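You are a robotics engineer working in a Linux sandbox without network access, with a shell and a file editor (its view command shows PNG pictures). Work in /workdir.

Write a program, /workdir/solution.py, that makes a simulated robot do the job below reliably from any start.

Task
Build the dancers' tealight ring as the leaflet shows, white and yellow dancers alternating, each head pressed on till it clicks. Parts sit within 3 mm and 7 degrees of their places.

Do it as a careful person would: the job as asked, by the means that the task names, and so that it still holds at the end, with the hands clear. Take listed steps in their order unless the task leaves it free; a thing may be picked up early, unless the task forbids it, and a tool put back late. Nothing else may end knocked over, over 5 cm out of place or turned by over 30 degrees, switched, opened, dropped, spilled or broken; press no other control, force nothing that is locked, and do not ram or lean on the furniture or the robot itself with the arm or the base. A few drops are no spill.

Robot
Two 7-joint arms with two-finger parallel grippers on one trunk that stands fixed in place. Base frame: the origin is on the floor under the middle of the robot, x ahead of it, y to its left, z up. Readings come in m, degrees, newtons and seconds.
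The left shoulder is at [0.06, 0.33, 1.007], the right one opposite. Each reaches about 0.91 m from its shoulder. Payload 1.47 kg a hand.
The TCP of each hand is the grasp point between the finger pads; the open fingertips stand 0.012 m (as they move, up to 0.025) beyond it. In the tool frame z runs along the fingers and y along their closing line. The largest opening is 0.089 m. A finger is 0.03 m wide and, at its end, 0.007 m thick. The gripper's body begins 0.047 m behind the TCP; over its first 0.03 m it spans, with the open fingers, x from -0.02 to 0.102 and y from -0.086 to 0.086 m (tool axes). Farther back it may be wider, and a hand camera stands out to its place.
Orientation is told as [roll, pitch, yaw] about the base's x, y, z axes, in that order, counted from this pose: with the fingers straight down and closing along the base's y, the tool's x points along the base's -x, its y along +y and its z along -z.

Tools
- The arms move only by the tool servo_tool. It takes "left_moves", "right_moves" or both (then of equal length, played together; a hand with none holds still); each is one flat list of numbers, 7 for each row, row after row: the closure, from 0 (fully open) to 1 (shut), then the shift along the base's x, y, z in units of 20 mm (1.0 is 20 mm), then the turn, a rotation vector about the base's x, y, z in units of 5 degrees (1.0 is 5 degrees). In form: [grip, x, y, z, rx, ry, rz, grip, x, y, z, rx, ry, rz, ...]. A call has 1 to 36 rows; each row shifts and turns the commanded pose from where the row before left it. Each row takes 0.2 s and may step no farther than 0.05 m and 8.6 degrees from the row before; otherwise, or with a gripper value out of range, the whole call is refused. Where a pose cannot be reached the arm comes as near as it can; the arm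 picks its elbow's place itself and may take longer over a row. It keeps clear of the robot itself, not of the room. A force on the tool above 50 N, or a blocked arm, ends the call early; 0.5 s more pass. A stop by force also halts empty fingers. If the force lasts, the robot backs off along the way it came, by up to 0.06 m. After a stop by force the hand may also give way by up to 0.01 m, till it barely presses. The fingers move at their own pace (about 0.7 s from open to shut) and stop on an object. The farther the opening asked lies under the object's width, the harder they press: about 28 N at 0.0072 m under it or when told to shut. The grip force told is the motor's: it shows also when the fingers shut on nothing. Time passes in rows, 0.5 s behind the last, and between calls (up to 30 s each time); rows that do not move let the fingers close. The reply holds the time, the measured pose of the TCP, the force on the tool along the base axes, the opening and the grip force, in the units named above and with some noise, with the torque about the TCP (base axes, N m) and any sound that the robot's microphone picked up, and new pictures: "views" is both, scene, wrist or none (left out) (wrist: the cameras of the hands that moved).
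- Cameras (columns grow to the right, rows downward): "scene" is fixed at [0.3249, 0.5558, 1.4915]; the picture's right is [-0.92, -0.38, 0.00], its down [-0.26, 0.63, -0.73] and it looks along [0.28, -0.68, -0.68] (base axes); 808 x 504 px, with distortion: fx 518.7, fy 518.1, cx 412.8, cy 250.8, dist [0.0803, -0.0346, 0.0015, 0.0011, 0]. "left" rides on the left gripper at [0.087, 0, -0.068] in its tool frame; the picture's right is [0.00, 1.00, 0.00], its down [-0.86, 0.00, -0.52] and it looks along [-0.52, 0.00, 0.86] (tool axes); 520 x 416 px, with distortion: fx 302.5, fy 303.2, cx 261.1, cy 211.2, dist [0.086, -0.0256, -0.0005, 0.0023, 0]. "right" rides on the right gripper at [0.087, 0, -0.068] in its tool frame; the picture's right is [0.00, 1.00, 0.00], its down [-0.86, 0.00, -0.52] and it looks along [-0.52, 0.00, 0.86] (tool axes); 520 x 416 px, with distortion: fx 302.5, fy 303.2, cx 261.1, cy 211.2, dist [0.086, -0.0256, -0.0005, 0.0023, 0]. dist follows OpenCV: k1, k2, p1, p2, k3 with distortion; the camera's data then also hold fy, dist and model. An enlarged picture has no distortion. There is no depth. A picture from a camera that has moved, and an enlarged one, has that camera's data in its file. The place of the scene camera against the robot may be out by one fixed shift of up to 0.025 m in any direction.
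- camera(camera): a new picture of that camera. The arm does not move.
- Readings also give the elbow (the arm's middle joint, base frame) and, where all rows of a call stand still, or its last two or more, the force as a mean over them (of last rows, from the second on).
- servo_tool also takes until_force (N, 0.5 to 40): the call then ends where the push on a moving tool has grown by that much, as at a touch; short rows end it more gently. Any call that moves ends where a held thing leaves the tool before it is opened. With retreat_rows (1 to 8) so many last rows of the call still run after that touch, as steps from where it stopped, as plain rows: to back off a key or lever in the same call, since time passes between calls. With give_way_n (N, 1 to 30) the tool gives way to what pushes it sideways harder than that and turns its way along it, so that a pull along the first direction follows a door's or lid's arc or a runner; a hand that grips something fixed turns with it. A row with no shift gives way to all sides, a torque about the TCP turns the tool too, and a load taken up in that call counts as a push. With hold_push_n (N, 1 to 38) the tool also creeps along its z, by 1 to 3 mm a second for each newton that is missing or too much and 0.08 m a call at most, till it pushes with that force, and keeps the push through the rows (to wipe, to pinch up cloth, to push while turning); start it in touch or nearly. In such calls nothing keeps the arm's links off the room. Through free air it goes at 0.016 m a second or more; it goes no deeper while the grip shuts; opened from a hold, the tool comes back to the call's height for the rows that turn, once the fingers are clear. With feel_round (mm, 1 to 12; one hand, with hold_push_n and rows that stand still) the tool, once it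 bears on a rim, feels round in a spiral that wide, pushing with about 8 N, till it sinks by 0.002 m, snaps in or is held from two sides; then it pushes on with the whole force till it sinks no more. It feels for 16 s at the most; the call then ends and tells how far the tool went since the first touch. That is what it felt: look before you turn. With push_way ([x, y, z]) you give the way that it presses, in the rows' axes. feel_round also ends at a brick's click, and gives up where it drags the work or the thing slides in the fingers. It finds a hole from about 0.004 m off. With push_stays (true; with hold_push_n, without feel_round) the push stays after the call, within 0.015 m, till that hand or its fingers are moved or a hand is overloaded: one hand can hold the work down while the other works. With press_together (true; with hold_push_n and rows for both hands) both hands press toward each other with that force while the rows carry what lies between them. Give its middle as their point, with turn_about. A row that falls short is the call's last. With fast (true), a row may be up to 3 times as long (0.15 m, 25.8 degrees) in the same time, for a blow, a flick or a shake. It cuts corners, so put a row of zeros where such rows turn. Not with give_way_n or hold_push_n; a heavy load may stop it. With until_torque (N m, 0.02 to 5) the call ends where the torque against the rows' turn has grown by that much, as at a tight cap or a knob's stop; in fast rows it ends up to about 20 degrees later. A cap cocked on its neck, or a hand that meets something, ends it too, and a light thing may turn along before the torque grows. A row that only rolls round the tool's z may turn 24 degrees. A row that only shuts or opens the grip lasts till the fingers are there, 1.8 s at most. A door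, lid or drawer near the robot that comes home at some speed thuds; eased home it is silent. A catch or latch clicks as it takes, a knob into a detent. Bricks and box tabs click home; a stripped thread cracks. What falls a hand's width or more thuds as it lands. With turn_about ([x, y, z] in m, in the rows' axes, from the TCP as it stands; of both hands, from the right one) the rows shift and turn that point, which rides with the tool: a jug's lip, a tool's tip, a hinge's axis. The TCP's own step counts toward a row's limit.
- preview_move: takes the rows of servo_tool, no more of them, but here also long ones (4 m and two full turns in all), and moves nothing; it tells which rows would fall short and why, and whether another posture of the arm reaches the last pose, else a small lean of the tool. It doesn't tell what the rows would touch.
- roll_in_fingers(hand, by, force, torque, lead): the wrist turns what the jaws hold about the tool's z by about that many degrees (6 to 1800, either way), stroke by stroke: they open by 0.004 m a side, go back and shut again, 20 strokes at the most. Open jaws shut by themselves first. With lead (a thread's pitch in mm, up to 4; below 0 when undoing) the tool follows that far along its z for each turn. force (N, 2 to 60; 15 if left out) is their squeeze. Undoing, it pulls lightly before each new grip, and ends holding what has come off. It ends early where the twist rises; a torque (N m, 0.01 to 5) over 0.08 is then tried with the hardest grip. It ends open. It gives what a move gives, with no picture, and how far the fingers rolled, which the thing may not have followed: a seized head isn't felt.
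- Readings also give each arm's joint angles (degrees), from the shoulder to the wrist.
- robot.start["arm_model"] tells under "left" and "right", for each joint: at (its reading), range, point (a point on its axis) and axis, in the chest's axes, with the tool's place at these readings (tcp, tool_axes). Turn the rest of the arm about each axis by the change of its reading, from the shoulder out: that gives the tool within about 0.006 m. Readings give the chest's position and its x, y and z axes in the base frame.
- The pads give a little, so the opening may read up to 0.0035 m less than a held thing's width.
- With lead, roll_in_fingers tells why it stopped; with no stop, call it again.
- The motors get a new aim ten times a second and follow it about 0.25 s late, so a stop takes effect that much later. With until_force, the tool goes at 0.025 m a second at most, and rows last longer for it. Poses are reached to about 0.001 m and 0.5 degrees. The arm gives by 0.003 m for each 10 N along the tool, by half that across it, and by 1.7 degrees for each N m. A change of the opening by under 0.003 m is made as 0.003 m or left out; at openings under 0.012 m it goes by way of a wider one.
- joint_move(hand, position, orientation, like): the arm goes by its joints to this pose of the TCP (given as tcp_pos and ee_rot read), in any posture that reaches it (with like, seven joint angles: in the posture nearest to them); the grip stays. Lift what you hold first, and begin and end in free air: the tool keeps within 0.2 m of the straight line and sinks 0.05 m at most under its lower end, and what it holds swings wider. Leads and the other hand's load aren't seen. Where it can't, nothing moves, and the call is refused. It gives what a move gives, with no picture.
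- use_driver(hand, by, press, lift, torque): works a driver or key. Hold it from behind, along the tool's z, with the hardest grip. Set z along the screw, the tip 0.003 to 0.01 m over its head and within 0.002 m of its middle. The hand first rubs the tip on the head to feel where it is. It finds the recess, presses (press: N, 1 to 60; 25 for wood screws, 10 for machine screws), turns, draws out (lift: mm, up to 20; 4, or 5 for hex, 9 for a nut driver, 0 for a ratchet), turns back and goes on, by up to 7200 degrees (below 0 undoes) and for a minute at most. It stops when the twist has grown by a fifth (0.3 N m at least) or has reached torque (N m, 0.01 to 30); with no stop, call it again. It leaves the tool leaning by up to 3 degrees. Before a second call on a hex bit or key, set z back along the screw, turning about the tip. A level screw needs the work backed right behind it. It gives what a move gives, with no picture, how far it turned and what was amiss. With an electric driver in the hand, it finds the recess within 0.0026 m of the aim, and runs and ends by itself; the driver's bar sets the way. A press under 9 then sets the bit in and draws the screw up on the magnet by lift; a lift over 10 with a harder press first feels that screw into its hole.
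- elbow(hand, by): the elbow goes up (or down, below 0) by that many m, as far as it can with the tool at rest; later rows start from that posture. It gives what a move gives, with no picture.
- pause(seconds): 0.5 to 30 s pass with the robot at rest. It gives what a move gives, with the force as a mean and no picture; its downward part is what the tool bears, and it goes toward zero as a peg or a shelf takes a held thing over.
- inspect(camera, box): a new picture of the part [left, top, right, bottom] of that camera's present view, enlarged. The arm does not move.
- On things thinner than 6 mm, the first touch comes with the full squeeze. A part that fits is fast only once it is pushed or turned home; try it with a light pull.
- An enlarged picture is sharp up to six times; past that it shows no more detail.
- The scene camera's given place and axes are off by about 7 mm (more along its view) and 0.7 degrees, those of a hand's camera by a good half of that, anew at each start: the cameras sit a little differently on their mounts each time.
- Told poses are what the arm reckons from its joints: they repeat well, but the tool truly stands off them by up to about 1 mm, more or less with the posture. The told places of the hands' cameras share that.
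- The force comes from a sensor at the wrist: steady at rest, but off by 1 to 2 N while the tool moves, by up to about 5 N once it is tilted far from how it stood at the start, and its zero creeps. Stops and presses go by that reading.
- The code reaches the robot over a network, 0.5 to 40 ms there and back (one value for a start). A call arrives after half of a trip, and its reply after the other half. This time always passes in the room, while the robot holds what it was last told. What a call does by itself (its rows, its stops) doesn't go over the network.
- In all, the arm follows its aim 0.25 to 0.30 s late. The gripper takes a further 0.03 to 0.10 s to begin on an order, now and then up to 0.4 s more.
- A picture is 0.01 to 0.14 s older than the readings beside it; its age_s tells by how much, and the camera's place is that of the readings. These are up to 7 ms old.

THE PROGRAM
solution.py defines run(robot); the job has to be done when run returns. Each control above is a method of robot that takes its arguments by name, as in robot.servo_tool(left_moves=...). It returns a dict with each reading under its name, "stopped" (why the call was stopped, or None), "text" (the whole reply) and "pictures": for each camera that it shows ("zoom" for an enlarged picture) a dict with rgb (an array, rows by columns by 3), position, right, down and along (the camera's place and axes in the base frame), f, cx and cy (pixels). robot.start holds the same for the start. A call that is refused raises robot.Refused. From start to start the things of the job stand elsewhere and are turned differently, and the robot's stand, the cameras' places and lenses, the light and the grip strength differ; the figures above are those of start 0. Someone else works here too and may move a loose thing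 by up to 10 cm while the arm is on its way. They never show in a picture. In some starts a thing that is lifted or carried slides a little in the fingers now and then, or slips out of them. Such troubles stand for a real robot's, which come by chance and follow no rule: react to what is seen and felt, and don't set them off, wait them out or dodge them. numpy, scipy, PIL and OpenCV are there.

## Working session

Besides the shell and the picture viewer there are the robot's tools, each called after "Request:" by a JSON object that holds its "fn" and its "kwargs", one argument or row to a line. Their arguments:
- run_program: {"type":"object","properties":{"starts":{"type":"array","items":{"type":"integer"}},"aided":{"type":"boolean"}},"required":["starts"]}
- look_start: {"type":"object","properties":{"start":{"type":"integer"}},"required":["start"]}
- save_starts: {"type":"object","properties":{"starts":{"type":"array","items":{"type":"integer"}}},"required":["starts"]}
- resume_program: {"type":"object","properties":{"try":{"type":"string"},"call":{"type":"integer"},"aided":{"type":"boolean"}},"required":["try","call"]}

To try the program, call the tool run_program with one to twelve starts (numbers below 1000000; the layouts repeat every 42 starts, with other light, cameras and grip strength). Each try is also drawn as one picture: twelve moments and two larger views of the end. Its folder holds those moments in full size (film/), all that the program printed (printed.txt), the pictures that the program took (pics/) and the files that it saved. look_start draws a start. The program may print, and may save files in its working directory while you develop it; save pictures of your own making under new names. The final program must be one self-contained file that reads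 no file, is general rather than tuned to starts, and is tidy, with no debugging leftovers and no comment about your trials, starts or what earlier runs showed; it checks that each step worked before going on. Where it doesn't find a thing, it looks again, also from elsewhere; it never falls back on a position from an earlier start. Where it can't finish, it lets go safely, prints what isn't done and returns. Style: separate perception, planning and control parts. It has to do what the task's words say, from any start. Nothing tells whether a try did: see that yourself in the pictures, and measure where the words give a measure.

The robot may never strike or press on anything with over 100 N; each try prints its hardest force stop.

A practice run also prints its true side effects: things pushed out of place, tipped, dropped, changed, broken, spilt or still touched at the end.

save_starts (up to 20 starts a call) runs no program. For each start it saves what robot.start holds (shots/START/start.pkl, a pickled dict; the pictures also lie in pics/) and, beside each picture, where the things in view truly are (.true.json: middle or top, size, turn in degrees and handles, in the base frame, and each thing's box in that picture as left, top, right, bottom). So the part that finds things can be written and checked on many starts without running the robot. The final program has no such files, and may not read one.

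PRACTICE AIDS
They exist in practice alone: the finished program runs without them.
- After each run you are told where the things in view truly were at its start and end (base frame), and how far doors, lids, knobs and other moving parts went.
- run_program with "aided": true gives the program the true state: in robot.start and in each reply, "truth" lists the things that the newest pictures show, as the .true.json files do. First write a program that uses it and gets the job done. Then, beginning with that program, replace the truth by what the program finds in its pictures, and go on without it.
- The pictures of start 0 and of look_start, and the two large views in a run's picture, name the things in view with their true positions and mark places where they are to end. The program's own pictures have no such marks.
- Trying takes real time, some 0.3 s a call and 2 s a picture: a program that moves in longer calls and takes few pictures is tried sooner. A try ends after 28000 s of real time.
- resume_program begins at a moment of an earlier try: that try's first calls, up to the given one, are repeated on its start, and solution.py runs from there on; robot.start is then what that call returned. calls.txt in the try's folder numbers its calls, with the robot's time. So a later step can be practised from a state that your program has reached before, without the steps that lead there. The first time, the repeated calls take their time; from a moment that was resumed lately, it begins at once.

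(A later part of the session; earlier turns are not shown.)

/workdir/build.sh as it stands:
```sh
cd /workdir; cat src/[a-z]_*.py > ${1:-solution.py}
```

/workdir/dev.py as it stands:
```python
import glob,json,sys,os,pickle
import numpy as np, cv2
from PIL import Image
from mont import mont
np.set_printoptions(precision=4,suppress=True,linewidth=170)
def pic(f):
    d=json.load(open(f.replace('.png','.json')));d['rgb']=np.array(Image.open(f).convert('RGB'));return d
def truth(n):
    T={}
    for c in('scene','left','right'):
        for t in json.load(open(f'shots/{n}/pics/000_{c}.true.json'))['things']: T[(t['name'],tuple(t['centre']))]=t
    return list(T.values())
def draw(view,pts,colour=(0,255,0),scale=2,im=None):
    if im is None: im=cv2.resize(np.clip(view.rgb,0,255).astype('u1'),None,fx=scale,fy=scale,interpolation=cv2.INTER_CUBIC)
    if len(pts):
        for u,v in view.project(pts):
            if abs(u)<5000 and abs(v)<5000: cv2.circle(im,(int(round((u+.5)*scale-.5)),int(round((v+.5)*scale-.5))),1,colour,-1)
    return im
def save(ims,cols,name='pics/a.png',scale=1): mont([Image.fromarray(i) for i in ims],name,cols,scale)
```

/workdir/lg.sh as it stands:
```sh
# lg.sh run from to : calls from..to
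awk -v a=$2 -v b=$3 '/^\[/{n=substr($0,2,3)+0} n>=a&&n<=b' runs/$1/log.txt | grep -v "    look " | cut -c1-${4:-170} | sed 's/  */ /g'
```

```bash
cd /workdir && sed -n 300,569p src/f_plan.py
```

```text
class Planner:
    """Chooses arms, viewpoints, grips and places for the scene as it is known."""

    GAPS, RELEASE = (10 * MM, 5 * MM, 3 * MM), 5 * MM

    def __init__(self, scene, arms):
        self.scene, self.arms = scene, arms
        self.sky = Space(scene.table, [scene.leaflet] if scene.leaflet else [], CLUTTER)
        self.dice, self.restlessness = np.random.default_rng(0), 0

    def whim(self):
        """A chance cost, raised after failures so that other ways get tried."""
        return self.restlessness * self.dice.random()

    def space(self, *but):
        return Space(self.scene.table, self.scene.things(*but))

    def airway(self, arm, opening=WIDEST, load=None):
        other = next(other for other in self.arms if other is not arm)
        resting = np.vstack([other.kinematics.links(other.home.angles),
                             other.home.pose.to_world([np.zeros(3), CAMERA.pos])])
        return Airway(arm, self.sky, resting, opening, load)

    def present_airway(self, arm):
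        return self.airway(arm, arm.opening, arm.held and arm.held.part)

    def arms_for(self, point):
        return sorted(self.arms, key=lambda arm: apart(arm.kinematics.shoulder, point))

    def all_round(self, arm, point, distances=(0.22, 0.28, 0.34)):
        """Stands that show a point with the hand turned every way, from near and far."""
        airway, stands = self.present_airway(arm), []
        outward = bearing(point - arm.kinematics.shoulder)
        for k, roll in enumerate((-150, -90, -30, 30, 90, 150)):
            pitches = ((0, 15, 30, 45, 60), (45, 30, 60, 15, 0))[k % 2]
            choices = (airway.aimed(point, [turn(heading(outward - 90), lean) @ level_tool(outward + roll, pitch)
                                            for pitch in pitches], distance)
                       for lean in (0, 20, 35) for distance in distances[::(1, -1, 1)[k % 3]])
            stands.append(next((stand for stand in choices if stand), None))
        return [stand for stand in stands if stand]

    def lookouts(self, arm, thing, sides, distance, slant, clear=True):
        """The stands, by side, that show a thing; if clear, with nothing in front of its middle."""
        airway, space, stands = self.present_airway(arm), self.space(thing), {}
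        for side in sides:
            way = np.sin(np.radians(slant)) * heading(side) + np.cos(np.radians(slant)) * UP
            if not clear or space.clears(thing.middle + way * np.arange(0.02, distance, 4 * MM)[:, None]):
                stands[side] = airway.viewpoint(thing.middle, way, distance)
        return {side: stand for side, stand in stands.items() if stand}

    def two_lookouts(self, thing, distances=(0.23, 0.30)):
        """An arm and two stands that show a thing from sides about square to each other."""
        sides = np.arange(0, 360, 30)
        if isinstance(thing.shape, Dancer) and thing.lean < 45:
            sides = bearing(thing.pose.rot[:, 0]) + np.arange(45, 360, 90)
        best, (near, far) = None, distances
        for distance, slant, clear in ((near, 38, True), (far, 38, True), (far, 20, True), (far, 20, False)):
            for arm in self.arms_for(thing.middle) if clear or not best else ():
                airway = self.present_airway(arm)
                stands = self.lookouts(arm, thing, sides, distance, slant, clear)
                for a, b in itertools.permutations(stands, 2):
                    skew = abs(abs(wrap(a - b)) - 90)
                    effort = airway.effort(stands[a]) + airway.effort(stands[b], after=stands[a])
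                    cost = 10 * skew + effort + 300 * (38 - slant) / 18 + 4 * self.whim()
                    if best is None or cost < best[0]:
                        best = cost, arm, [stands[a], stands[b]]
                if best and best[0] < 300:
                    return best[1:]
        if best is None:
            raise Trouble(f"the {thing.shape.name} cannot be seen from near")
        return best[1:]

    def end_lookouts(self, head):
        """An arm and a stand for each end of a lying head that can be seen squarely."""
        result = []
        for outward in (head.pose.axis, -head.pose.axis):
            sides = bearing(outward) + np.array([0, 20, -20])
            choices = ((arm, stand) for slant in (55, 42) for arm in self.arms_for(head.middle)
                       for stand in self.lookouts(arm, head, sides, 0.23, slant).values())
            result += itertools.islice(choices, 1)
        return result

    def onto_seat(self, seat):
        """Rated poses at a seat; the tealight is let go a little before it is home.

        A dancer must be held by its faces, as it swings between the fingers when held by its edges.
        """
        poses = alike_poses(seat.shape, self.scene.at_seat(seat).pose)
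        lifts = (6, 9, 12) if seat.shape is TEALIGHT else (0,)
        targets = [(pose.shifted(UP * lift * MM), 4 * lift + self.whim())
                   for pose in poses for lift in lifts]
        return lambda grip: [] if seat in SLOTS and grip.width > 2 * Dancer.THICKNESS else targets

    def onto_table(self, shape, rots, spots):
        """Rated poses on free spots, raised as far as the fingers need to clear the table."""
        def targets(grip):
            result = []
            for rot in rots:
                if not is_handy(Pose(rot=rot) @ grip.tool):
                    continue
                pose = shape.resting(rot)
                lowest = (pose @ grip.tool).to_world(hand_points(round(grip.width, 3))[0])[:, 2].min()
                lift = max(0, 1.5 * MM - lowest)
                if lift < 8 * MM:
                    result += [(pose.shifted(spot + UP * lift), 8 * lift / MM + 3 * rank + self.whim())
                               for rank, spot in enumerate(spots)]
            return result
        return targets

    def onto_free_spots(self, part, kept_clear, seat=None):
        """Sets of targets on the table, the most useful first.

        These are upright ones from which a seat can be served, any upright ones, and lying
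        ones from which the part can be stood up.
        """
        shape, space, spots = part.shape, self.space(part), self.free_spots(part, kept_clear)
        rots = [turn(UP, yaw) for yaw in range(0, 360, 30)]
        if seat:
            yield self.onto_table(shape, rots, [spot for spot in spots if self.transfer(
                Thing(shape, Pose(spot)), self.onto_seat(seat), space)])
        upright = self.onto_table(shape, rots, spots)
        yield upright
        ways = sorted(range(-150, 181, 30), key=lambda way: abs(way) + self.whim())
        for way, spot in itertools.product(ways, spots):
            rot = turn(UP, way - 90) @ turn(X_AXIS, 90)
            if self.transfer(Thing(shape, shape.resting(rot).shifted(spot)), upright, space):
                rolls = (0, 180) if isinstance(shape, Dancer) else (90, 270)
                yield self.onto_table(shape, [rot @ turn(UP, roll) for roll in rolls], [spot])

    def taking(self, arm, shape, grip, starts, space, gap):
        airway = self.airway(arm, grip.width + 2 * gap, Thing(shape, grip.tool.inverse()))
        return best_approach(airway, space, starts, grip, gap)

    def placing(self, arm, shape, grip, targets, space):
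        return self.taking(arm, shape, grip, targets(grip), space, self.RELEASE)

    def transfer(self, part, targets, space=None):
        """The easiest way for either arm to carry a part to one of the targets, or None."""
        space, best = space or self.space(part), None
        starts = [(pose, self.whim()) for pose in alike_poses(part.shape, part.pose)]
        fitting = [grip for grip in grips(part.shape)
                   if all(any(is_handy(pose @ grip.tool) for pose, _ in poses)
                          for poses in (starts, targets(grip)))]
        for gap in self.GAPS:
            for grip, arm in itertools.product(fitting, self.arms_for(part.middle)):
                bound = best.cost - grip.cost if best else np.inf
                if bound <= 0:
                    break
                pick = self.taking(arm, part.shape, grip, starts, space, gap)
                put = pick and pick.cost < bound and self.placing(arm, part.shape, grip, targets, space)
                if put and pick.cost + put.cost < bound:
                    best = Transfer(arm, grip, grip.width + 2 * gap, pick, put,
                                    grip.cost + pick.cost + put.cost)
            if best:
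                return best
        return None

    def can_take(self, part, space):
        starts = [(pose, 0) for pose in alike_poses(part.shape, part.pose)]
        return any(self.taking(arm, part.shape, grip, starts, space, self.GAPS[-1])
                   for grip in grips(part.shape) for arm in self.arms)

    def hindrances(self, part):
        """The movable things round a part, each with its seat if it has one.

        First come those whose going would free the part, loose before seated, then the nearest.
        """
        scene, rated = self.scene, []
        seats = [seat for seat in scene.filled if (seat in SLOTS or seat.shape is TUBE)
                 and all(other.base is not seat for other in scene.filled)]
        if not self.can_take(part, self.space(*seats, *scene.loose)):
            return []
        for other, seat in [*((other, None) for other in scene.loose if other is not part),
                            *((scene.at_seat(seat), seat) for seat in seats)]:
            gap = apart(other.middle, part.middle)
            if gap < 0.13:
                frees = self.can_take(part, self.space(part, seat or other))
                rated.append((gap + 0.05 * bool(seat) - frees, len(rated), other, seat))
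        return [entry[2:] for entry in sorted(rated)]

    def aside(self, part, kept_clear, seat=None):
        """A way to carry a part to a free spot, or None."""
        space = self.space(part)
        if not self.can_take(part, space):
            return None
        transfers = (self.transfer(part, targets, space)
                     for targets in self.onto_free_spots(part, kept_clear, seat))
        return next((transfer for transfer in transfers if transfer), None)

    def shifting(self, place):
        """A way to carry the disc to a place without turning it."""
        disc, (grip,), gap = self.scene.disc, grips(DISC), 8.5 * MM
        space, choices = self.space(disc), []
        for arm, pose, flip in itertools.product(self.arms, alike_poses(DISC, disc.pose), (0, 180)):
            held = grip._replace(tool=grip.tool @ Pose(rot=turn(UP, flip)))
            airway = self.airway(arm, grip.width + 2 * gap)
            pick = best_approach(airway, space, [(pose, 0)], held, gap)
            put = pick and best_approach(airway, space, [(Pose(place, pose.rot), 0)], held, gap)
            if put:
                choices.append(Transfer(arm, held, grip.width + 2 * gap, pick, put, pick.cost + put.cost))
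        if not choices:
            raise Trouble("no hand can move the disc")
        return min(choices, key=lambda transfer: transfer.cost)

    def pressing(self, seat):
        """An arm and its approach for bearing straight down on a head with the shut fingertips."""
        head, space, choices = self.scene.at_seat(seat), self.space(), []
        grip = Grip(Pose(UP * (HEAD.height + 4 * MM + fingertips(0)), FINGERS_DOWN), 0, 0)
        for arm in self.arms:
            poses = [(pose, 0.1 * np.linalg.norm(turn_between(arm.pose.rot, pose.rot @ FINGERS_DOWN))
                      + 30 * apart(arm.pose.pos, pose.pos) + self.whim())
                     for pose in alike_poses(HEAD, head.pose)]
            approach = best_approach(self.airway(arm, 0.03), space, poses, grip, 0)
            if approach:
                choices.append((approach.cost, len(choices), arm, approach))
        if not choices:
            raise Trouble("no hand reaches a head to press it on")
        return min(choices)[2:]

    def free_spots(self, part, kept_clear):
        """Level places with room for a part: the best few for either arm and for both."""
        table, radius = self.scene.table, max(part.shape.width, part.shape.height) / 2

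        def distances(point):
            return np.linalg.norm((MAP - point)[..., :2], axis=-1)

        def depths(mask):
            return cv2.distanceTransform(mask.astype(np.uint8), cv2.DIST_L2, 5) * CELL

        window = np.ones((2 * int((radius + 14 * MM) / CELL) + 1,) * 2, np.uint8)
        level = cv2.morphologyEx(table.ground, cv2.MORPH_GRADIENT, window) < MM
        inland, gap = depths(table.top), depths(self.space(part).heights[0] < MAT + 2 * MM) - radius
        good = level & (table.ground < MAT + MM) & (inland > 0.06) & (gap > 0.02)
        for point in kept_clear:
            good &= distances(point) > elbow_room(part.shape) + 0.03
        cost = 0.2 * distances(part.middle) + 3 * np.maximum(0, 0.07 - gap) + np.maximum(0, 0.12 - inland)
        strains = [2 * np.maximum(0, abs(distances(arm.kinematics.shoulder) - 0.5) - 0.08)
                   for arm in self.arms]
        spots = []
        for strain in (*strains, sum(strains)):
            spots += distinct([Thing(part.shape, Pose(point + UP * z), -price) for point, z, price
                               in zip(*(field[good][::7] for field in (MAP, table.ground, cost + strain)))],
                              2, 0.06)
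        return [spot.pose.pos for spot in distinct(spots, 6, 0.03)]

    def disc_place(self):
        """Where the disc should stand so that the hands reach all its slots."""
        table, disc = self.scene.table, self.scene.disc

        slots = np.array([disc.pose.rot @ slot.pose.pos for slot in SLOTS])

        def spare(points, arm):
            far = np.linalg.norm((points[..., None, :] + slots - arm.shoulder)[..., :2], axis=-1).max(axis=-1)
            return arm.span + arm.wrist_aside - far

        def strain(points):
            left, right = (spare(points, arm.kinematics) for arm in self.arms)
            return 10 * np.maximum(0, 0.04 - left) + 2 * np.maximum(0, 0.02 - right)

        if strain(disc.middle) < 0.1:
            return disc.pose.pos
        bare = (table.top & (table.ground < TABLE + MM)).astype(np.uint8)
        points = MAP[cv2.distanceTransform(bare, cv2.DIST_L2, 5) * CELL > DISC.width / 2 + 10 * MM][::7]
        points = np.vstack([points + UP * TABLE, disc.pose.pos])
        moved = np.linalg.norm(points - disc.pose.pos, axis=1)
        cost = strain(points) + 0.3 * moved + 0.05 * (moved > MM)
        for part in self.scene.loose:
            gap = np.linalg.norm((points - part.middle)[:, :2], axis=1) - elbow_room(part.shape)
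            cost += (gap < 0) * (10 if isinstance(part.shape, Dancer) else 0.04)
        return points[cost.argmin()]
```

```bash
cd /workdir && cat src/h_job.py
```

```text
# ======================================================================================
# The job: the leaflet's steps, each checked before the next.
# ======================================================================================

class Job:
    SETBACKS, FAILURES_IN_A_ROW, PRESSES = 30, 10, 3
    SHOTS = {"left": [(0.44, 0.33), (0.70, 0.33)],
             "right": [(0.44, -0.325), (0.70, -0.325), (0.70, 0.0), (0.46, 0.0)]}

    def __init__(self, robot):
        self.arms = [Arm(robot, hand) for hand in ("left", "right")]
        self.scene = self.planner = None
        self.surveys = self.setbacks = self.failures = 0
        self.acquainted = self.unsure = self.has_room = False
        self.lost = None
        self.unpressed, self.clicked, self.doubted = [], set(), set()

    def count_failures(self, count):
        self.failures = count
        if self.planner:
            self.planner.restlessness = 25 * max(0, count - 1)

    # Getting about

    def rise(self, arm):
        """Draws a hand straight up out of the things on the table."""
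        airway = self.planner.present_airway(arm)
        lift = airway.lift(arm.pose)
        if lift > 6 * MM:
            hover = airway.hover(arm.pose)
            arm.move(hover.pose if hover else arm.pose.shifted(UP * lift), within=6 * MM)

    def fly(self, arm, stand):
        self.rise(arm)
        shift, twist = arm.misses(stand.pose)
        if shift > 3 * MM or twist > 2:
            for stop in self.planner.present_airway(arm).route(stand):
                arm.swing(stop)

    def travel(self, arm, stand):
        """Takes one arm to a stand, with the other out of its way."""
        for other in self.arms:
            if other is not arm:
                self.fly(other, other.home)
        self.fly(arm, stand)

    # Looking

    def survey(self):
        """Pictures of the whole table from high above; each time from slightly elsewhere."""
        offset = (X_AXIS + UP) * 0.02 * (self.surveys % 3) + UP * 1.2
        self.surveys += 1
        rot, views = level_tool(0, 31), []
        for arm in self.arms:
            for x, y in self.SHOTS[arm.hand]:
                tool = Pose(offset + (x, y, 0) - rot @ CAMERA.pos, rot)
                angles = arm.kinematics.solve(tool)
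                if angles is not None:
                    arm.swing(Stand(tool, angles))
                    views.append(arm.look())
            arm.swing(arm.home)
        return views

    def get_to_know(self):
        """Maps the table, finds the disc, sets both cameras right on it and lists the parts."""
        for arm in self.arms:
            if self.planner:
                self.fly(arm, arm.home)
            else:
                arm.swing(arm.home)
        views = self.survey()
        for arm in self.arms:
            learn_table_tint([view for view in views if view.eye is arm.eye])
        self.scene = Scene(views)
        self.scene.find_disc(views)
        self.planner = Planner(self.scene, self.arms)
        for arm in reversed(self.arms):
            stands = self.planner.all_round(arm, self.scene.disc.middle)
            self.scene.disc = calibrate(self.looks(arm, stands), self.scene.disc)
        self.scene.table = Table(views)
        self.take_stock(views)
        self.scene.table.add_rails(self.scene.loose)

    def looks(self, arm, stands, *enlarged):
        views = []
        for stand in stands:
            self.travel(arm, stand)
            views.append(arm.look(*enlarged))
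        if not views:
            raise Trouble(f"the {arm.hand} camera has nowhere to look from")
        return views

    def take_stock(self, views, ring_views=()):
        """Lists the loose parts; what is not found standing is sought toppled as well."""
        scene, table, centre = self.scene, self.scene.table, self.scene.disc.middle
        scene.loose, parts, aslant = [], [], []
        if scene.needed(WHITE) + scene.needed(YELLOW):
            arm, sides = self.planner.arms_for(table.rack)[0], (150, 180, 210, 120, 240)
            stands = self.planner.lookouts(arm, Thing(WHITE, Pose(table.rack)), sides, 0.34, 35)
            aslant = self.looks(arm, list(stands.values())[:3])
        for shape in (HOLDER, TEALIGHT, TUBE, WHITE, YELLOW, HEAD):
            where = (views, table.low, table.high)
            racked = (aslant, table.rack - 0.2, table.rack + 0.2)
            found = scene.sought(shape, *(racked if isinstance(shape, Dancer) else where), False)
            if shape is self.lost or len(found) < scene.needed(shape):
                found += scene.sought(shape, *where, True)
                if ring_views:
                    found += scene.sought(shape, ring_views, centre - 0.12, centre + 0.12, True)
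                if isinstance(shape, Dancer):
                    found += scene.sought(shape, *racked, True) + scene.sought(shape, *where, False)
            parts += found
        scene.list_loose(parts)

    def check_ring(self):
        """Looks the ring over from two sides, notes which parts sit in it and gives the pictures."""
        scene = self.scene
        above = Thing(TUBE, scene.disc.pose.shifted(UP * 0.06))
        arm, stands = self.planner.two_lookouts(above, distances=(0.26, 0.32))
        views = self.looks(arm, stands, scene.disc.middle + UP * 0.04, 0.22)
        scene.follow_disc(views)
        empty = scene.empty_seats()
        for seat in reversed(SEATS):
            if seat not in empty and not scene.is_shaded(seat) and not scene.holds(seat, views):
                self.strike_off(seat)
        for seat in empty:
            if seat.base in (None, *scene.filled) and scene.holds(seat, views, SURE):
                self.tick_off(seat)
        return views

    def tick_off(self, seat):
        self.scene.filled.append(seat)
        if seat in PEGS and seat not in self.clicked:
            self.unpressed += [seat] * self.PRESSES

    def strike_off(self, seat):
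        self.scene.filled.remove(seat)
        self.unpressed = [other for other in self.unpressed if other is not seat]
        self.doubted.add(seat)

    def examine(self, part):
        """Looks at a loose part from two sides; gives it as it really lies, or None."""
        arm, stands = self.planner.two_lookouts(part)
        views = self.looks(arm, stands, part.middle, part.shape.height + 0.045)
        seen = self.scene.studied(part, views)
        if seen.score < SURE:
            seen = None
        elif seen.shape is HEAD:
            for arm, stand in self.planner.end_lookouts(seen) if abs(seen.lean - 90) < 45 else ():
                views += self.looks(arm, [stand], seen.middle, 0.06)
            seen = with_hole_known(seen, views)
        self.scene.replace(part, seen)
        return seen

    def choose(self, shape):
        """A loose part of this kind, examined: one that is in the ring's way, else the likeliest."""
        def merit(part):
            return part.score + 0.1 * (part.lean < 20) + crowds(part, [self.scene.disc.middle])

        while True:
            parts = [part for part in self.scene.loose if part.shape is shape]
            if not parts:
                raise Trouble(f"no loose {shape.name} is in sight", shape)
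            part = self.examine(max(parts, key=merit))
            if part:
                return part

    def check_grip(self, arm, view):
        """Finds how the held part lies in the fingers."""
        part = in_hand(arm.load(), view)
        arm.held = arm.held._replace(part=Thing(part.shape, arm.pose.inverse() @ part.pose, part.score))

    # Handling

    def pick(self, part, transfer):
        arm, grip, approach = transfer.arm, transfer.grip, transfer.pick
        shape, pose = part.shape, part.pose
        turned = pose.inverse() @ approach.part
        back = pose.axis if part.lean < 25 else UP
        back = back * depth_in_hand(shape, grip, back @ approach.part.rot)
        self.rise(arm)
        arm.open_to(transfer.opening)
        self.travel(arm, approach.hover)
        for near in (False, True):
            if near:
                arm.move((pose @ turned @ grip.tool).shifted(back + UP * 8 * MM))
            view = arm.look(pose.to_world(shape.middle), shape.height + shape.width + 0.02)
            pose = self.scene.confirmed(part, pose, view)
        pose = pose @ turned
        arm.move((pose @ grip.tool).shifted(back), within=1.5 * MM)
        arm.move(pose @ grip.tool, guarded=True, within=1.5 * MM)
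        arm.shut()
        if abs(arm.opening + MM - grip.width) > 3 * MM:
            arm.open_to(transfer.opening)
            raise Trouble(f"the fingers did not close on the {shape.name}")
        arm.held = Held(Thing(shape, squared(arm.pose.inverse() @ pose, shape)), arm.opening)
        self.scene.replace(part)
        if shape is not DISC:
            arm.line(arm.pose.shifted(UP * 0.015), pace=4 * MM)
            self.rise(arm)
            self.check_grip(arm, arm.look(arm.load().middle, shape.height + shape.width))

    def let_go(self, arm, opening):
        arm.open_to(opening)
        arm.move(arm.pose.shifted(UP * 0.02), within=6 * MM)

    def set_down(self, arm, approach):
        """Stands the held part on the table."""
        self.travel(arm, approach.hover)
        shape = arm.held.part.shape
        self.check_grip(arm, arm.look(arm.load().middle, shape.height + shape.width))
        tool = approach.part @ arm.held.part.pose.inverse()
        arm.move(tool.shifted(UP * 6 * MM))
        arm.line(tool, touch=3)
        part = Thing(shape, approach.part, 1.0)
        arm.open_to(arm.opening + 5 * MM)
        self.let_go(arm, arm.opening + 6 * MM)
        self.scene.loose.append(part)
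        return part

    def put_aside(self, part, kept_clear, seat=None):
        """Moves a part to a free spot, upright or at least on its side; tells whether it could."""
        transfer = self.planner.aside(part, kept_clear, seat)
        if transfer:
            self.pick(part, transfer)
            self.set_down(transfer.arm, transfer.put)
        return bool(transfer)

    def unblock(self, part):
        """Takes away one of the things that hem a part in, if need be out of the ring again."""
        scene = self.scene
        kept_clear = [scene.disc.middle, part.middle]
        for other, seat in self.planner.hindrances(part):
            if seat is None:
                other = self.examine(other)
                if not other or self.put_aside(other, kept_clear):
                    return
            elif self.planner.can_take(other, self.planner.space(seat)):
                self.strike_off(seat)
                self.has_room, self.setbacks = False, self.setbacks + 1
                if self.put_aside(other, kept_clear):
                    return
                self.tick_off(seat)
        raise Trouble(f"no hand can take the {part.shape.name}")

    def make_room(self):
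        """Clears the space round the disc and brings the disc within reach of the hands."""
        scene, start = self.scene, self.scene.disc.pose.pos
        place = start if scene.filled else self.planner.disc_place()
        moving, way = apart(start, place) > MM, np.linspace(start, place, 5)
        due = [] if moving else [seat.shape for seat in scene.empty_seats()[:1]]
        for part in [part for part in scene.loose if part.shape not in due and crowds(part, way)]:
            part = self.examine(part)
            if part and not self.put_aside(part, way) and (scene.filled or crowds(part, way, margin=0)):
                return self.unblock(part)
        if moving:
            self.move_disc(place)
        self.has_room = True

    def move_disc(self, place):
        disc = self.scene.disc
        transfer = self.planner.shifting(place)
        arm = transfer.arm
        self.pick(disc, transfer)
        lift = UP * 12 * MM
        shift = at_height(place - disc.pose.pos, 0)
        arm.line(arm.pose.shifted(lift), pace=4 * MM)
        arm.move(arm.pose.shifted(shift))
        arm.press(3, 1.6)
        self.scene.disc = Thing(DISC, disc.pose.shifted(shift))
        arm.open_to(transfer.opening)
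        self.rise(arm)
        self.scene.follow_disc([arm.look()])

    def insert(self, arm, seat, approach):
        """Takes the held part to its seat, looking at both on the way down, and lets it in."""
        scene, shape = self.scene, seat.shape
        self.travel(arm, approach.hover)
        turned = Pose(rot=scene.at_seat(seat).pose.rot.T @ approach.part.rot)
        for height in (0.016, 2.5 * MM):
            view = arm.look()
            self.check_grip(arm, view)
            goal = scene.aim(seat, view, arm.load()) @ turned
            arm.move(goal.shifted(UP * (seat.depth + height)) @ arm.held.part.pose.inverse(),
                     guarded=height < 0.01, within=MM if height < 0.01 else 2.5 * MM)

        def missing():
            return arm.load().pose.pos[2] - goal.pos[2]

        clicks = arm.clicks
        arm.press(3 if shape is HEAD else 5, (2.0 if shape is HEAD else 1.2) + 50 * seat.depth)
        if missing() > seat.depth - 3 * MM:
            arm.press(6, 0.4, feel_round=4)
        if missing() > seat.depth - 3 * MM:
            raise Trouble(f"the {shape.name} does not go in")
        if shape is not TEALIGHT and missing() > 2.5 * MM:
            arm.press(10, 1.0)
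        self.let_go(arm, arm.opening + 2 * Planner.RELEASE + MM)
        self.clicked.discard(seat)
        self.tick_off(seat)
        if arm.clicks > clicks:
            self.note_click(seat)
        scene.loose = [part for part in scene.loose if scene.needed(part.shape)]
        self.rise(arm)
        self.check_seat(seat, [arm.look(scene.at_seat(seat).middle, shape.height + shape.width + 0.02)])

    def check_seat(self, seat, views):
        if not self.scene.holds(seat, views):
            self.strike_off(seat)
            raise Trouble(f"the {seat.shape.name} does not sit in its place", seat.shape)
        self.count_failures(0)

    def click(self, seat):
        """Presses a head on with the shut fingertips."""
        arm, approach = self.planner.pressing(seat)
        self.travel(arm, approach.hover)
        arm.shut()
        before = self.scene.at_seat(seat).middle
        self.scene.follow_disc([arm.look()])
        arm.move(approach.tool.shifted(self.scene.at_seat(seat).middle - before), guarded=True, within=MM)
        self.unpressed.remove(seat)
        if arm.press_till_click():
            self.note_click(seat)

    def note_click(self, seat):
        self.clicked.add(seat)
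        self.unpressed = [other for other in self.unpressed if other is not seat]

    def fill(self, seat):
        """One of the leaflet's steps; a part that cannot go straight to its seat is set right first.

        So is a round one that would need a slanting hand, which hides the seat from its camera.
        """
        part = self.choose(seat.shape)
        transfer = self.planner.transfer(part, self.planner.onto_seat(seat))
        awkward = not transfer or (isinstance(part.shape, Round) and self.failures < 4
                                   and angle_between(transfer.put.tool.axis, -UP) > 20)
        if not (awkward and self.put_aside(part, [self.scene.disc.middle], seat)):
            if transfer:
                self.pick(part, transfer)
                return self.insert(transfer.arm, seat, transfer.put)
            self.unblock(part)
        self.count_failures(self.failures + 1)

    def carry_on(self, arm):
        """Goes on with a part that is still in the hand after a setback."""
        part, planner, seat = arm.load(), self.planner, self.scene.empty_seats()[0]
        put = (seat.shape is part.shape and self.failures % 2 and self.has_room
               and planner.placing(arm, part.shape, arm.grip(), planner.onto_seat(seat), planner.space()))
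        if put:
            self.insert(arm, seat, put)
        else:
            self.unload(arm)

    def unload(self, arm):
        """Sets the held part down on a free spot."""
        part, planner = arm.load(), self.planner
        for targets in planner.onto_free_spots(part, [self.scene.disc.middle]):
            put = planner.placing(arm, part.shape, arm.grip(), targets, planner.space())
            if put:
                return self.set_down(arm, put)
        raise Trouble(f"there is no place to put the {part.shape.name}")

    def look_again(self):
        """After a setback: hands out of the way, then a new look at whatever may have changed."""
        scene, before = self.scene, self.scene.disc
        for arm in self.arms:
            self.rise(arm)
        arm = next((arm for arm in self.arms if arm.held), None)
        if arm:
            stands = self.planner.all_round(arm, before.middle, distances=(0.38, 0.34))
            scene.find_disc(self.looks(arm, stands[2:3] or stands[:1]))
        else:
            for arm in self.arms:
                self.fly(arm, arm.home)
            views = self.survey()
            scene.find_disc(views)
            self.take_stock(views, self.check_ring())
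            scene.loose += [Thing(seat.shape, scene.at_seat(seat).pose, 1.0)
                            for seat in scene.empty_seats() if seat in self.doubted]
            self.doubted.clear()
        self.has_room = self.has_room and bool(arm) and apart(before.middle, scene.disc.middle) < 0.02

    def step(self):
        """Does the next thing that is needed; tells whether there was any."""
        holding = next((arm for arm in self.arms if arm.held), None)
        if not self.acquainted:
            self.get_to_know()
            self.acquainted, self.unsure = True, False
        elif self.unsure:
            self.look_again()
            self.unsure = False
        elif holding:
            self.carry_on(holding)
        elif not self.has_room:
            self.make_room()
        elif self.unpressed:
            self.click(self.unpressed[0])
        elif self.scene.empty_seats():
            self.fill(self.scene.empty_seats()[0])
        else:
            self.check_ring()
            if self.scene.empty_seats():
                raise Trouble("a part has left its place")
            return False
        return True

    def withdraw(self, arm):
        """Puts down whatever a hand still holds and takes the hand clear of the table."""
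        if arm.held:
            try:
                self.unload(arm)
            except Trouble:
                arm.lower_and_open()
        if self.planner:
            self.fly(arm, arm.home)

    def report(self, checked):
        empty = self.scene.empty_seats() if self.scene else SEATS
        for name, count in collections.Counter(seat.shape.name for seat in empty).items():
            print(f"Not done: {count} x {name} still to be fitted.")
        silent = [seat for seat in PEGS if seat not in empty and seat not in self.clicked]
        if silent:
            print(f"Not done: {len(silent)} x head not heard to click.")
        if not empty and not silent:
            print("The ring is built." if checked else "Not done: the last check of the ring.")

    def work(self):
        done = False
        while not done and self.setbacks < self.SETBACKS and self.failures < self.FAILURES_IN_A_ROW:
            try:
                done = not self.step()
            except Trouble as trouble:
                print(f"Setback: {trouble}.")
                self.setbacks += 1
                self.count_failures(self.failures + 1)
                self.unsure = True
                self.lost = trouble.shape or self.lost
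        for arm in sorted(self.arms, key=lambda arm: arm.held is not None):
            try:
                self.withdraw(arm)
            except Trouble as trouble:
                print(f"Not done: the {arm.hand} hand is not back at rest, as {trouble}.")
        self.report(done)


def run(robot):
    Job(robot).work()
```

```bash
cd /workdir && bash build.sh && cat tail.py && cat dbuild.sh sm.sh && grep -c "slipped" runs/01[678]*/printed.txt runs/023*/printed.txt | grep -v ":0"
```

```text
# ---------------------------------------------------------------- development only
import pickle, time, sys, traceback, os
_LOG = open("log.txt", "w")
_REC = []
_ST = {"n": 0, "truth": {}, "job": None, "clock": 0, "t0": time.time()}
_NAMES = {'slotted disc': [DISC], 'dancer': [WHITE, YELLOW], 'brass holder': [HOLDER], 'battery tealight': [TEALIGHT], 'clear tube shade': [TUBE], 'bead head': [HEAD]}
_SHAPES = {s.name: s for s in (DISC, LEAFLET, HOLDER, TEALIGHT, TUBE, HEAD, WHITE, YELLOW)}
np.set_printoptions(precision=4, suppress=True, linewidth=200)


def LOG(*a):
    print(f"[{_ST['n']:3d} {_ST['clock']:6.1f}]", *a, file=_LOG, flush=True)


def _pk(t):
    return None if t is None else (t.shape.name, t.pose.pos, t.pose.rot, t.score)


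def _up(t):
    return None if t is None else Thing(_SHAPES[t[0]], Pose(t[1], t[2]), t[3])


def _err(t):
    if t is None:
        return "None"
    c = t.pose.to_world(UP * (0.0225 if t.shape is TEALIGHT else t.shape.height / 2))
    tr = [q for q in _ST["truth"].values() if t.shape in _NAMES.get(q["name"], [])] if _ST["truth"] else []
    s = f"{t.shape.name} {np.round(c, 4)} lean {t.lean:.1f} yaw {bearing(t.pose.rot[:, 0]):.1f} sc {t.score:.2f}"
    if tr:
        q = min(tr, key=lambda q: np.linalg.norm(c - q["centre"]))
        s += f" | err {np.round((c - q['centre']) * 1e3, 1)} tilt {q['tilt']} yaw {q['yaw']}"
    return s


def _state(job):
    sc = job.scene
    d = {"eyes": [(a.eye.mount.pos, a.eye.mount.rot, a.eye.table_tint, 0) for a in job.arms],
         "closure": [a.closure for a in job.arms],
         "held": [a.held and (_pk(a.held.part), a.held.width) for a in job.arms],
         "job": {k: v for k, v in vars(job).items() if isinstance(v, (int, bool, float, str))},
         "lost": job.lost and job.lost.name,
         "clicked": [SEATS.index(s) for s in job.clicked],
         "unpressed": [SEATS.index(s) for s in job.unpressed]}
    if sc is not None:
        d.update(leaflet=_pk(sc.leaflet), disc=_pk(sc.disc), loose=[_pk(t) for t in sc.loose],
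                 filled=[SEATS.index(s) for s in sc.filled])
    return d


def _restore(job, d, table):
    for a, (p, r, t, _), c, h in zip(job.arms, d["eyes"], d["closure"], d["held"]):
        a.eye.mount, a.eye.table_tint, a.closure = Pose(p, r), t, c
        a.held = h and Held(_up(h[0]), h[1])
    vars(job).update(d["job"])
    job.lost = d["lost"] and _SHAPES[d["lost"]]
    job.unpressed = [SEATS[k] for k in d["unpressed"]]
    job.clicked = {SEATS[k] for k in d.get("clicked", [])}
    sc = job.scene = Scene.__new__(Scene)
    sc.table = Table.__new__(Table)
    vars(sc.table).update(table)
    sc.leaflet, sc.disc, sc.loose = _up(d["leaflet"]), _up(d["disc"]), [_up(t) for t in d["loose"]]
    sc.filled = [SEATS[k] for k in d["filled"]]
    job.planner = Planner(sc, job.arms)


class _Robot:
    def __init__(self, robot):
        self._r, self.start, self.Refused = robot, dict(robot.start), robot.Refused

    def __getattr__(self, name):
        def call(**kw):
            _ST["n"] += 1
            try:
                r = getattr(self._r, name)(**kw)
            except self.Refused as e:
                LOG("REFUSED", name, e, {k: v if isinstance(v, str) else np.round(v, 3) for k, v in kw.items()}, [np.round(a.angles) for a in _ST["job"].arms])
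                raise
            _ST["clock"] = r.get("clock", _ST["clock"])
            if r.get("pictures") and r.get("truth"):
                tr = r["truth"]["things"] if isinstance(r["truth"], dict) else r["truth"]
                _ST["truth"] = dict(enumerate(tr))
            h = kw.get("hand") or kw.get("camera") or ("left" if "left_moves" in kw else "right")
            if name not in ("camera", "inspect"):
                mv = kw.get(h + "_moves")
                what = f"{len(mv)//7}r g{mv[0]:.2f} d{np.round(np.array(mv[1:4])*len(mv)/7*20,1)}" if mv else ""
                opt = {k: v for k, v in kw.items() if k in ("until_force", "hold_push_n", "feel_round", "give_way_n")}
                LOG("    .", name[:5], h[0], what, opt or "", "->", np.array(r[h + "_tcp_pos"]), "F", np.array(r[h + "_wrist_force"]),
                    "w", r[h + "_gripper_width"], (r.get("stopped") or "")[:70], r.get("heard") or "")
            return r
        return call


def _wrap(owner, name, show):
    f = getattr(owner, name) if not isinstance(owner, dict) else owner[name]

    def g(*a, **k):
        t = time.process_time()
        try:
            r = f(*a, **k)
        except Trouble as e:
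            LOG(name, "TROUBLE", e)
            raise
        LOG(name, show(r, *a), f"({time.process_time() - t:.1f}s)")
        return r
    if isinstance(owner, dict):
        owner[name] = g
    else:
        setattr(owner, name, g)


def _ap(a):
    return f"[{np.round(a.tool.pos, 3)} tilt {angle_between(a.tool.axis, -UP):.0f} cam {bearing(a.tool.rot[:, 0]):.0f} c{a.cost:.0f}]"


def _tr(r, *a):
    return r and f"{r.arm.hand} grip {np.round(r.grip.tool.pos * 1e3)} pitch {np.degrees(np.arcsin(r.grip.tool.rot[2, 0])):.0f} open {r.opening:.3f} {_ap(r.pick)} {_ap(r.put)}"


_wrap(Scene, "find_disc", lambda r, s, *a: _err(s.disc) + " ; " + _err(s.leaflet))
_wrap(Scene, "follow_disc", lambda r, s, *a: _err(s.disc))
_wrap(Scene, "list_loose", lambda r, s, *a: "".join("\n        " + _err(t).split(" |")[0] for t in s.loose))
_wrap(Scene, "studied", lambda r, *a: _err(r))
_wrap(Scene, "seen_at_seat", lambda r, *a: _err(r))
_wrap(Scene, "confirmed", lambda r, s, p, *a: _err(Thing(p.shape, r)))
_wrap(Scene, "holds", lambda r, *a: r)
_wrap(globals(), "in_hand", lambda r, p, v, *a: _err(r) + f" change {np.round((r.pose.pos - p.pose.pos) @ v.tool.rot * 1e3, 1)}")
_wrap(globals(), "calibrate", lambda r, v, *a: f"{len(v)} views {_err(r)} mount {v[0].eye.mount.pos * 1e3} {turn_between(np.eye(3), v[0].eye.mount.rot)}")
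_wrap(globals(), "with_hole_known", lambda r, h, v: f"{r and round(r.lean)} " + str([[(round(a), round(float(hole_darkness(w, h, e)), 2)) for w in v for a in [angle_between(h.pose.axis * (2 * e - 1), w.pose.pos - h.middle)] if a < 70] for e in (0, 1)]))
_wrap(Planner, "transfer", _tr)
_wrap(Planner, "shifting", _tr)
_wrap(Planner, "hindrances", lambda r, *a: [(o.shape.name, np.round(o.middle, 2), bool(s)) for o, s in r])
_wrap(Planner, "disc_place", lambda r, *a: r)
_wrap(Planner, "two_lookouts", lambda r, *a: r[0].hand)
_wrap(Planner, "pressing", lambda r, *a: r[0].hand + _ap(r[1]))
_look = Arm.look


def _look2(self, *a, **k):
    v = _look(self, *a, **k)
    job = _ST["job"]
    _REC.append(dict(n=_ST["n"], hand=self.hand, tool=(v.tool.pos, v.tool.rot), opening=self.opening, tag=(lambda f: f.f_back.f_code.co_name if f.f_code.co_name == "looks" else f.f_code.co_name)(sys._getframe(1)),
                     state=_state(job), truth=list(_ST["truth"].values())))
    LOG("    look", _REC[-1]["tag"])
    return v


Arm.look = _look2
_step = Job.step
_STATES = {}


def _step2(self):
    if self.acquainted:
        _STATES[_ST["n"]] = _state(self)
        LOG("==== STEP filled", len(self.scene.filled), "real", round(time.time() - _ST["t0"]))
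        if STOP_AT is not None and len(self.scene.filled) >= STOP_AT and not self.unpressed:
            return False
    try:
        return _step(self)
    except Trouble as e:
        LOG("!!!! TROUBLE", e, "@", "/".join(f.name for f in traceback.extract_tb(e.__traceback__)[2:] if f.name != "g"))
        if self.setbacks >= MAX_SETBACKS:
            raise SystemExit
        raise


Job.step = _step2
_insert = Job.insert
_DICE = {}
_print = print


def print(*a, **k):
    if "file" in k or not str(a[0]).startswith("Setback"):
        _print(*a, **k)


def _insert2(self, arm, seat, approach):
    k = SEATS.index(seat)
    if "rng" not in _DICE:
        _DICE["rng"] = np.random.default_rng(int(abs(self.arms[0].robot.start["left_tcp_pos"][0]) * 1e4) + SEED)
        _DICE["todo"] = {int(_DICE["rng"].choice(g)) for g in DROPS}
    if k in _DICE["todo"]:
        _DICE["todo"].discard(k)
        rng = _DICE["rng"]
        self.travel(arm, Stand(arm.pose, arm.angles))
        f = rng.uniform(0.05, 0.95)
        angles = arm.angles + f * (approach.hover.angles - arm.angles)
        pose = arm.kinematics.chain(angles)[0].shifted(UP * 0.01)
        pose = Pose(pose.pos, turn(heading(rng.uniform(0, 360)), rng.uniform(0, TILT)) @ pose.rot)
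        arm.swing(Stand(pose, angles))
        LOG("DEV DROP", seat.shape.name, "at", round(f, 2), arm.load().middle)
        arm.open_to(arm.opening + 0.012)
        raise Trouble(f"DEV dropped {seat.shape.name}", seat.shape)
    return _insert(self, arm, seat, approach)


Job.insert = _insert2


def run(robot):
    rb = _Robot(robot)
    old = None
    if RESUME:
        old = pickle.load(open(f"/workdir/runs/{RESUME[0]}/rec.pkl", "rb"))
        for k in ("arm_model", "pictures"):
            rb.start[k] = old["start"][k]
        _ST["n"] = RESUME[1]
    job = _ST["job"] = Job(rb)
    if old:
        _restore(job, old["states"][RESUME[1]], old["table"])
        for a in job.arms:
            a.note(old["start"])
            a.lens = a.view(old["start"]["pictures"][a.hand])
            a.note(rb.start)
        job.setbacks = job.failures = 0
    try:
        job.work()
    except SystemExit:
        pass
    except BaseException:
        LOG(traceback.format_exc())
        print(traceback.format_exc()[-200:])
    finally:
        LOG("END real", round(time.time() - _ST["t0"]))
        print("filled", job.scene and len(job.scene.filled), "calls", _ST["n"], "clock", _ST["clock"], "real", round(time.time() - _ST["t0"]))
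        pickle.dump(dict(looks=_REC, states=_STATES, table=job.scene and vars(job.scene.table),
                         start=old["start"] if old else {k: v for k, v in rb.start.items() if k != "pictures"} | {"pictures": {h: rb.start["pictures"][h] for h in ("left", "right")}}), open("rec.pkl", "wb"))
# dbuild.sh [stop_at] [try call]
cd /workdir; cat src/[a-z]_*.py tail.py > solution.py
echo "MAX_SETBACKS = ${MS:-4}" >> solution.py; echo "STOP_AT = ${1:-None}" >> solution.py
if [ -n "$2" ]; then echo "RESUME = ('$2', $3)" >> solution.py; else echo "RESUME = None" >> solution.py; fi
echo "DROPS, SEED, TILT = ${DROPS:-[]}, ${SEED:-0}, ${TILT:-15}" >> solution.py
python lint.py solution.py
# sm.sh run from to : summary of decisions
bash lg.sh $1 ${2:-0} ${3:-9999} ${4:-190} | grep "studied\|!!!!\|hindr\|DEV\|REFUSED\|STEP\|transfer [lr]\|feel_round\|Error" | awk '/transfer/{t=$0;next} {if(t)print t;t="";print}' | awk '/STEP/{s=$5 $6; if(s==p)next; p=s} {print}' | sed 's/([0-9.]*s)//; s/ real [0-9]*//; s/\] yaw.*//'
runs/016_start1/printed.txt:1
runs/016_start3/printed.txt:1
```

```bash
cd /workdir && cat dv.py && ls runs/023_start94 | head -20
```

```text
from dev import *
import time
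exec(''.join(open(f).read() for f in sorted(glob.glob('/workdir/src/[a-z]_*.py'))))
def view_of(f,eye,opening=WIDEST):
    p=pic(f);told=Pose(p['position'],Rotation.from_matrix(np.array([p['right'],p['down'],p['along']]).T).as_matrix())
    return View(p,eye,told@CAMERA.inverse(),opening)
def overlay(v,things,scale=2,colour=(0,255,0)):
    im=draw(v,[],scale=scale)
    for t in things:
        P=t.pose.to_world(t.shape.edges(t.pose.to_local(v.pose.pos))[0]);P=P[v.pose.to_local(P)[:,2]>.02];draw(v,P,colour,scale,im)
    return im
SH={'slotted disc':DISC,'dancer':WHITE,'brass holder':HOLDER,'battery tealight':TEALIGHT,'clear tube shade':TUBE,'bead head':HEAD}
def true_thing(t):
    s=SH[t['name']];R=turn(UP,t['yaw']+(30 if s is DISC else 0));c=np.array(t['centre'])
    return Thing(s,Pose(at_height(c,t['foot_top_z'][0] if t['tilt']<45 else c[2]-.0095),R))
_SHAPES = {s.name: s for s in (DISC, LEAFLET, HOLDER, TEALIGHT, TUBE, HEAD, WHITE, YELLOW)}
def up(t): return None if t is None else Thing(_SHAPES[t[0]], Pose(t[1], t[2]), t[3])
class Run:
    def __init__(s,name):
        s.dir='/workdir/runs/'+name;s.d=pickle.load(open(s.dir+'/rec.pkl','rb'));s.looks={l['n']:l for l in s.d['looks']}
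        s.files=sorted((f for f in glob.glob(s.dir+'/pics/*.png') if not os.path.basename(f).startswith('000_')),key=lambda f:int(os.path.basename(f).split('_')[0]));s.files=s.files[len(s.files)-len(s.looks):]
    def eye(s,hand,n=None):
        st=s.looks[n or max(s.looks)]['state'];p,r,t,b=st['eyes'][hand=='right'];e=Eye();e.mount=Pose(p,r);e.table_tint=t;return e
    def view(s,n,eye=None):
        l=s.looks[n];f=[s.files[sorted(s.looks).index(n)]]
        return View(pic(f[0]),eye or s.eye(l['hand']),Pose(*l['tool']),l['opening'])
    def tagged(s,tag,hand=None): return [n for n,l in s.looks.items() if l['tag']==tag and hand in(None,l['hand'])]
    def scene(s,n):
        d=s.looks[n]['state'];sc=Scene.__new__(Scene);sc.table=Table.__new__(Table);vars(sc.table).update(s.d['table'])
        sc.leaflet,sc.disc,sc.loose=up(d['leaflet']),up(d['disc']),[up(t) for t in d['loose']];sc.filled=[SEATS[k] for k in d['filled']];return sc
    def load(s,n):
        l=s.looks[n];h=l['state']['held'][l['hand']=='right'];t=up(h[0]);return Thing(t.shape,Pose(*l['tool'])@t.pose)
    def truth(s,n,name=None): return [t for t in s.looks[n]['truth'] if name in(None,t['name'])]
class FakeRobot:
    def __init__(s,start): s.start=start
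def job_at(R,n,state=None):
    """A job in the state of look n, arms at home."""
    st=dict(R.d['start']);job=Job(FakeRobot(st));job.scene=R.scene(n)
    for a in job.arms: a.eye=R.eye(a.hand);a.angles=a.home.angles;a.pose=a.home.pose
    job.planner=Planner(job.scene,job.arms);return job
def ap(a): return f"[{np.round(a.tool.pos, 3)} tilt {angle_between(a.tool.axis, -UP):.0f} cam {bearing(a.tool.rot[:, 0]):.0f} c{a.cost:.0f} lean {angle_between(a.part.axis,UP):.0f} z {a.part.pos[2]:.4f}]"
def trs(r): return r and f"{r.arm.hand} grip {np.round(r.grip.tool.pos * 1e3)} w{r.grip.width*1e3:.0f} pitch {np.degrees(np.arcsin(r.grip.tool.rot[2, 0])):.0f} open {r.opening:.3f} {ap(r.pick)} {ap(r.put)}"
calls.txt
film
film.png
log.txt
pics
printed.txt
rec.pkl
solution.py
```

```bash
cd /workdir && for r in runs/01[5678]* runs/023*; do if grep -q "!!!! TROUBLE the .* slipped" $r/log.txt 2>/dev/null; then echo "== $r"; grep -B3 "!!!! TROUBLE the .* slipped" $r/log.txt | grep "left the\|slipped\|  \. " | cut -c1-200 | grep "!!!!\|left the"; fi; done 2>/dev/null | head -70
```

```text
== runs/015_start3
[296  375.2]     . servo l 5r g1.00 d[  0.    0.  119.1]  -> [0.6445 0.2337 0.9394] F [ 0.5 -0.2  0.4] w 0.0 stopped in row 5 (left hand): the held thing left the tool; the comman 
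[296  375.2] !!!! TROUBLE the yellow dancer slipped out of the fingers @ fill/pick/rise/move/line/rows/call
== runs/016_start1
[ 65  107.4]     . servo l 5r g1.00 d[  -0.8   -0.5 -108.2]  -> [0.4915 0.0171 0.8147] F [0.  0.  0.5] w 0.0 stopped in row 4 (left hand): the held thing left the tool; the comman 
[ 65  107.4] !!!! TROUBLE the holder slipped out of the fingers @ fill/insert/move/line/rows/call
== runs/016_start3
[183  242.4]     . joint l   -> [0.58   0.1656 0.9421] F [-0.3 -1.  -0.1] w 0.0 stopped (left hand): the held thing left the tool; the commanded pose  thud
[183  242.4] !!!! TROUBLE the white dancer slipped out of the fingers @ fill/insert/travel/fly/swing/call
== runs/018_start53
[140  188.4]     . joint l   -> [0.5456 0.282  0.9551] F [-0.3 -2.9 -1.5] w 0.0 stopped (left hand): the held thing left the tool; the commanded pose  thud
[140  188.4] !!!! TROUBLE the white dancer slipped out of the fingers @ fill/_insert2/insert/travel/fly/swing/call
[308  515.1]     . servo r 5r g1.00 d[  0.    0.  108.9]  -> [0.5104 0.2187 0.8879] F [ 0.1 -0.9  0.8] w 0.0 stopped in row 5 (right hand): the held thing left the tool; the comma 
[308  515.1] !!!! TROUBLE the white dancer slipped out of the fingers @ fill/pick/rise/move/line/rows/call
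== runs/023_start100
[309  523.0]     . servo l 6r g1.00 d[  0.    0.  126.2]  -> [0.5846 0.5778 0.9276] F [0.7 0.5 0.1] w 0.0 stopped in row 6 (left hand): the held thing left the tool; the comman 
[309  523.0] !!!! TROUBLE the tube slipped out of the fingers @ fill/pick/rise/move/line/rows/call
[448  785.0]     . joint l   -> [0.6431 0.1427 0.9496] F [-0.1 -2.  -0.8] w 0.0 stopped (left hand): the held thing left the tool; the commanded pose  thud
[448  785.0] !!!! TROUBLE the white dancer slipped out of the fingers @ fill/_insert2/insert/travel/fly/swing/call
== runs/023_start87
[ 76  125.4]     . servo r 6r g1.00 d[  0.    0.  128.1]  -> [ 0.453  -0.2309  0.8978] F [ 0.1 -0.6  0. ] w 0.0248 stopped in row 6 (right hand): the held thing left the tool; the comma thud
[ 76  125.4] !!!! TROUBLE the holder slipped out of the fingers @ fill/pick/rise/move/line/rows/call
[521  889.5]     . servo r 5r g1.00 d[ 0.   0.  18.8]  -> [0.4322 0.1122 0.7804] F [ 0.3 -0.3  0. ] w 0.0304 stopped in row 5 (right hand): the held thing left the tool; the comma 
[521  889.5] !!!! TROUBLE the yellow dancer slipped out of the fingers @ fill/put_aside/pick/line/rows/call
```

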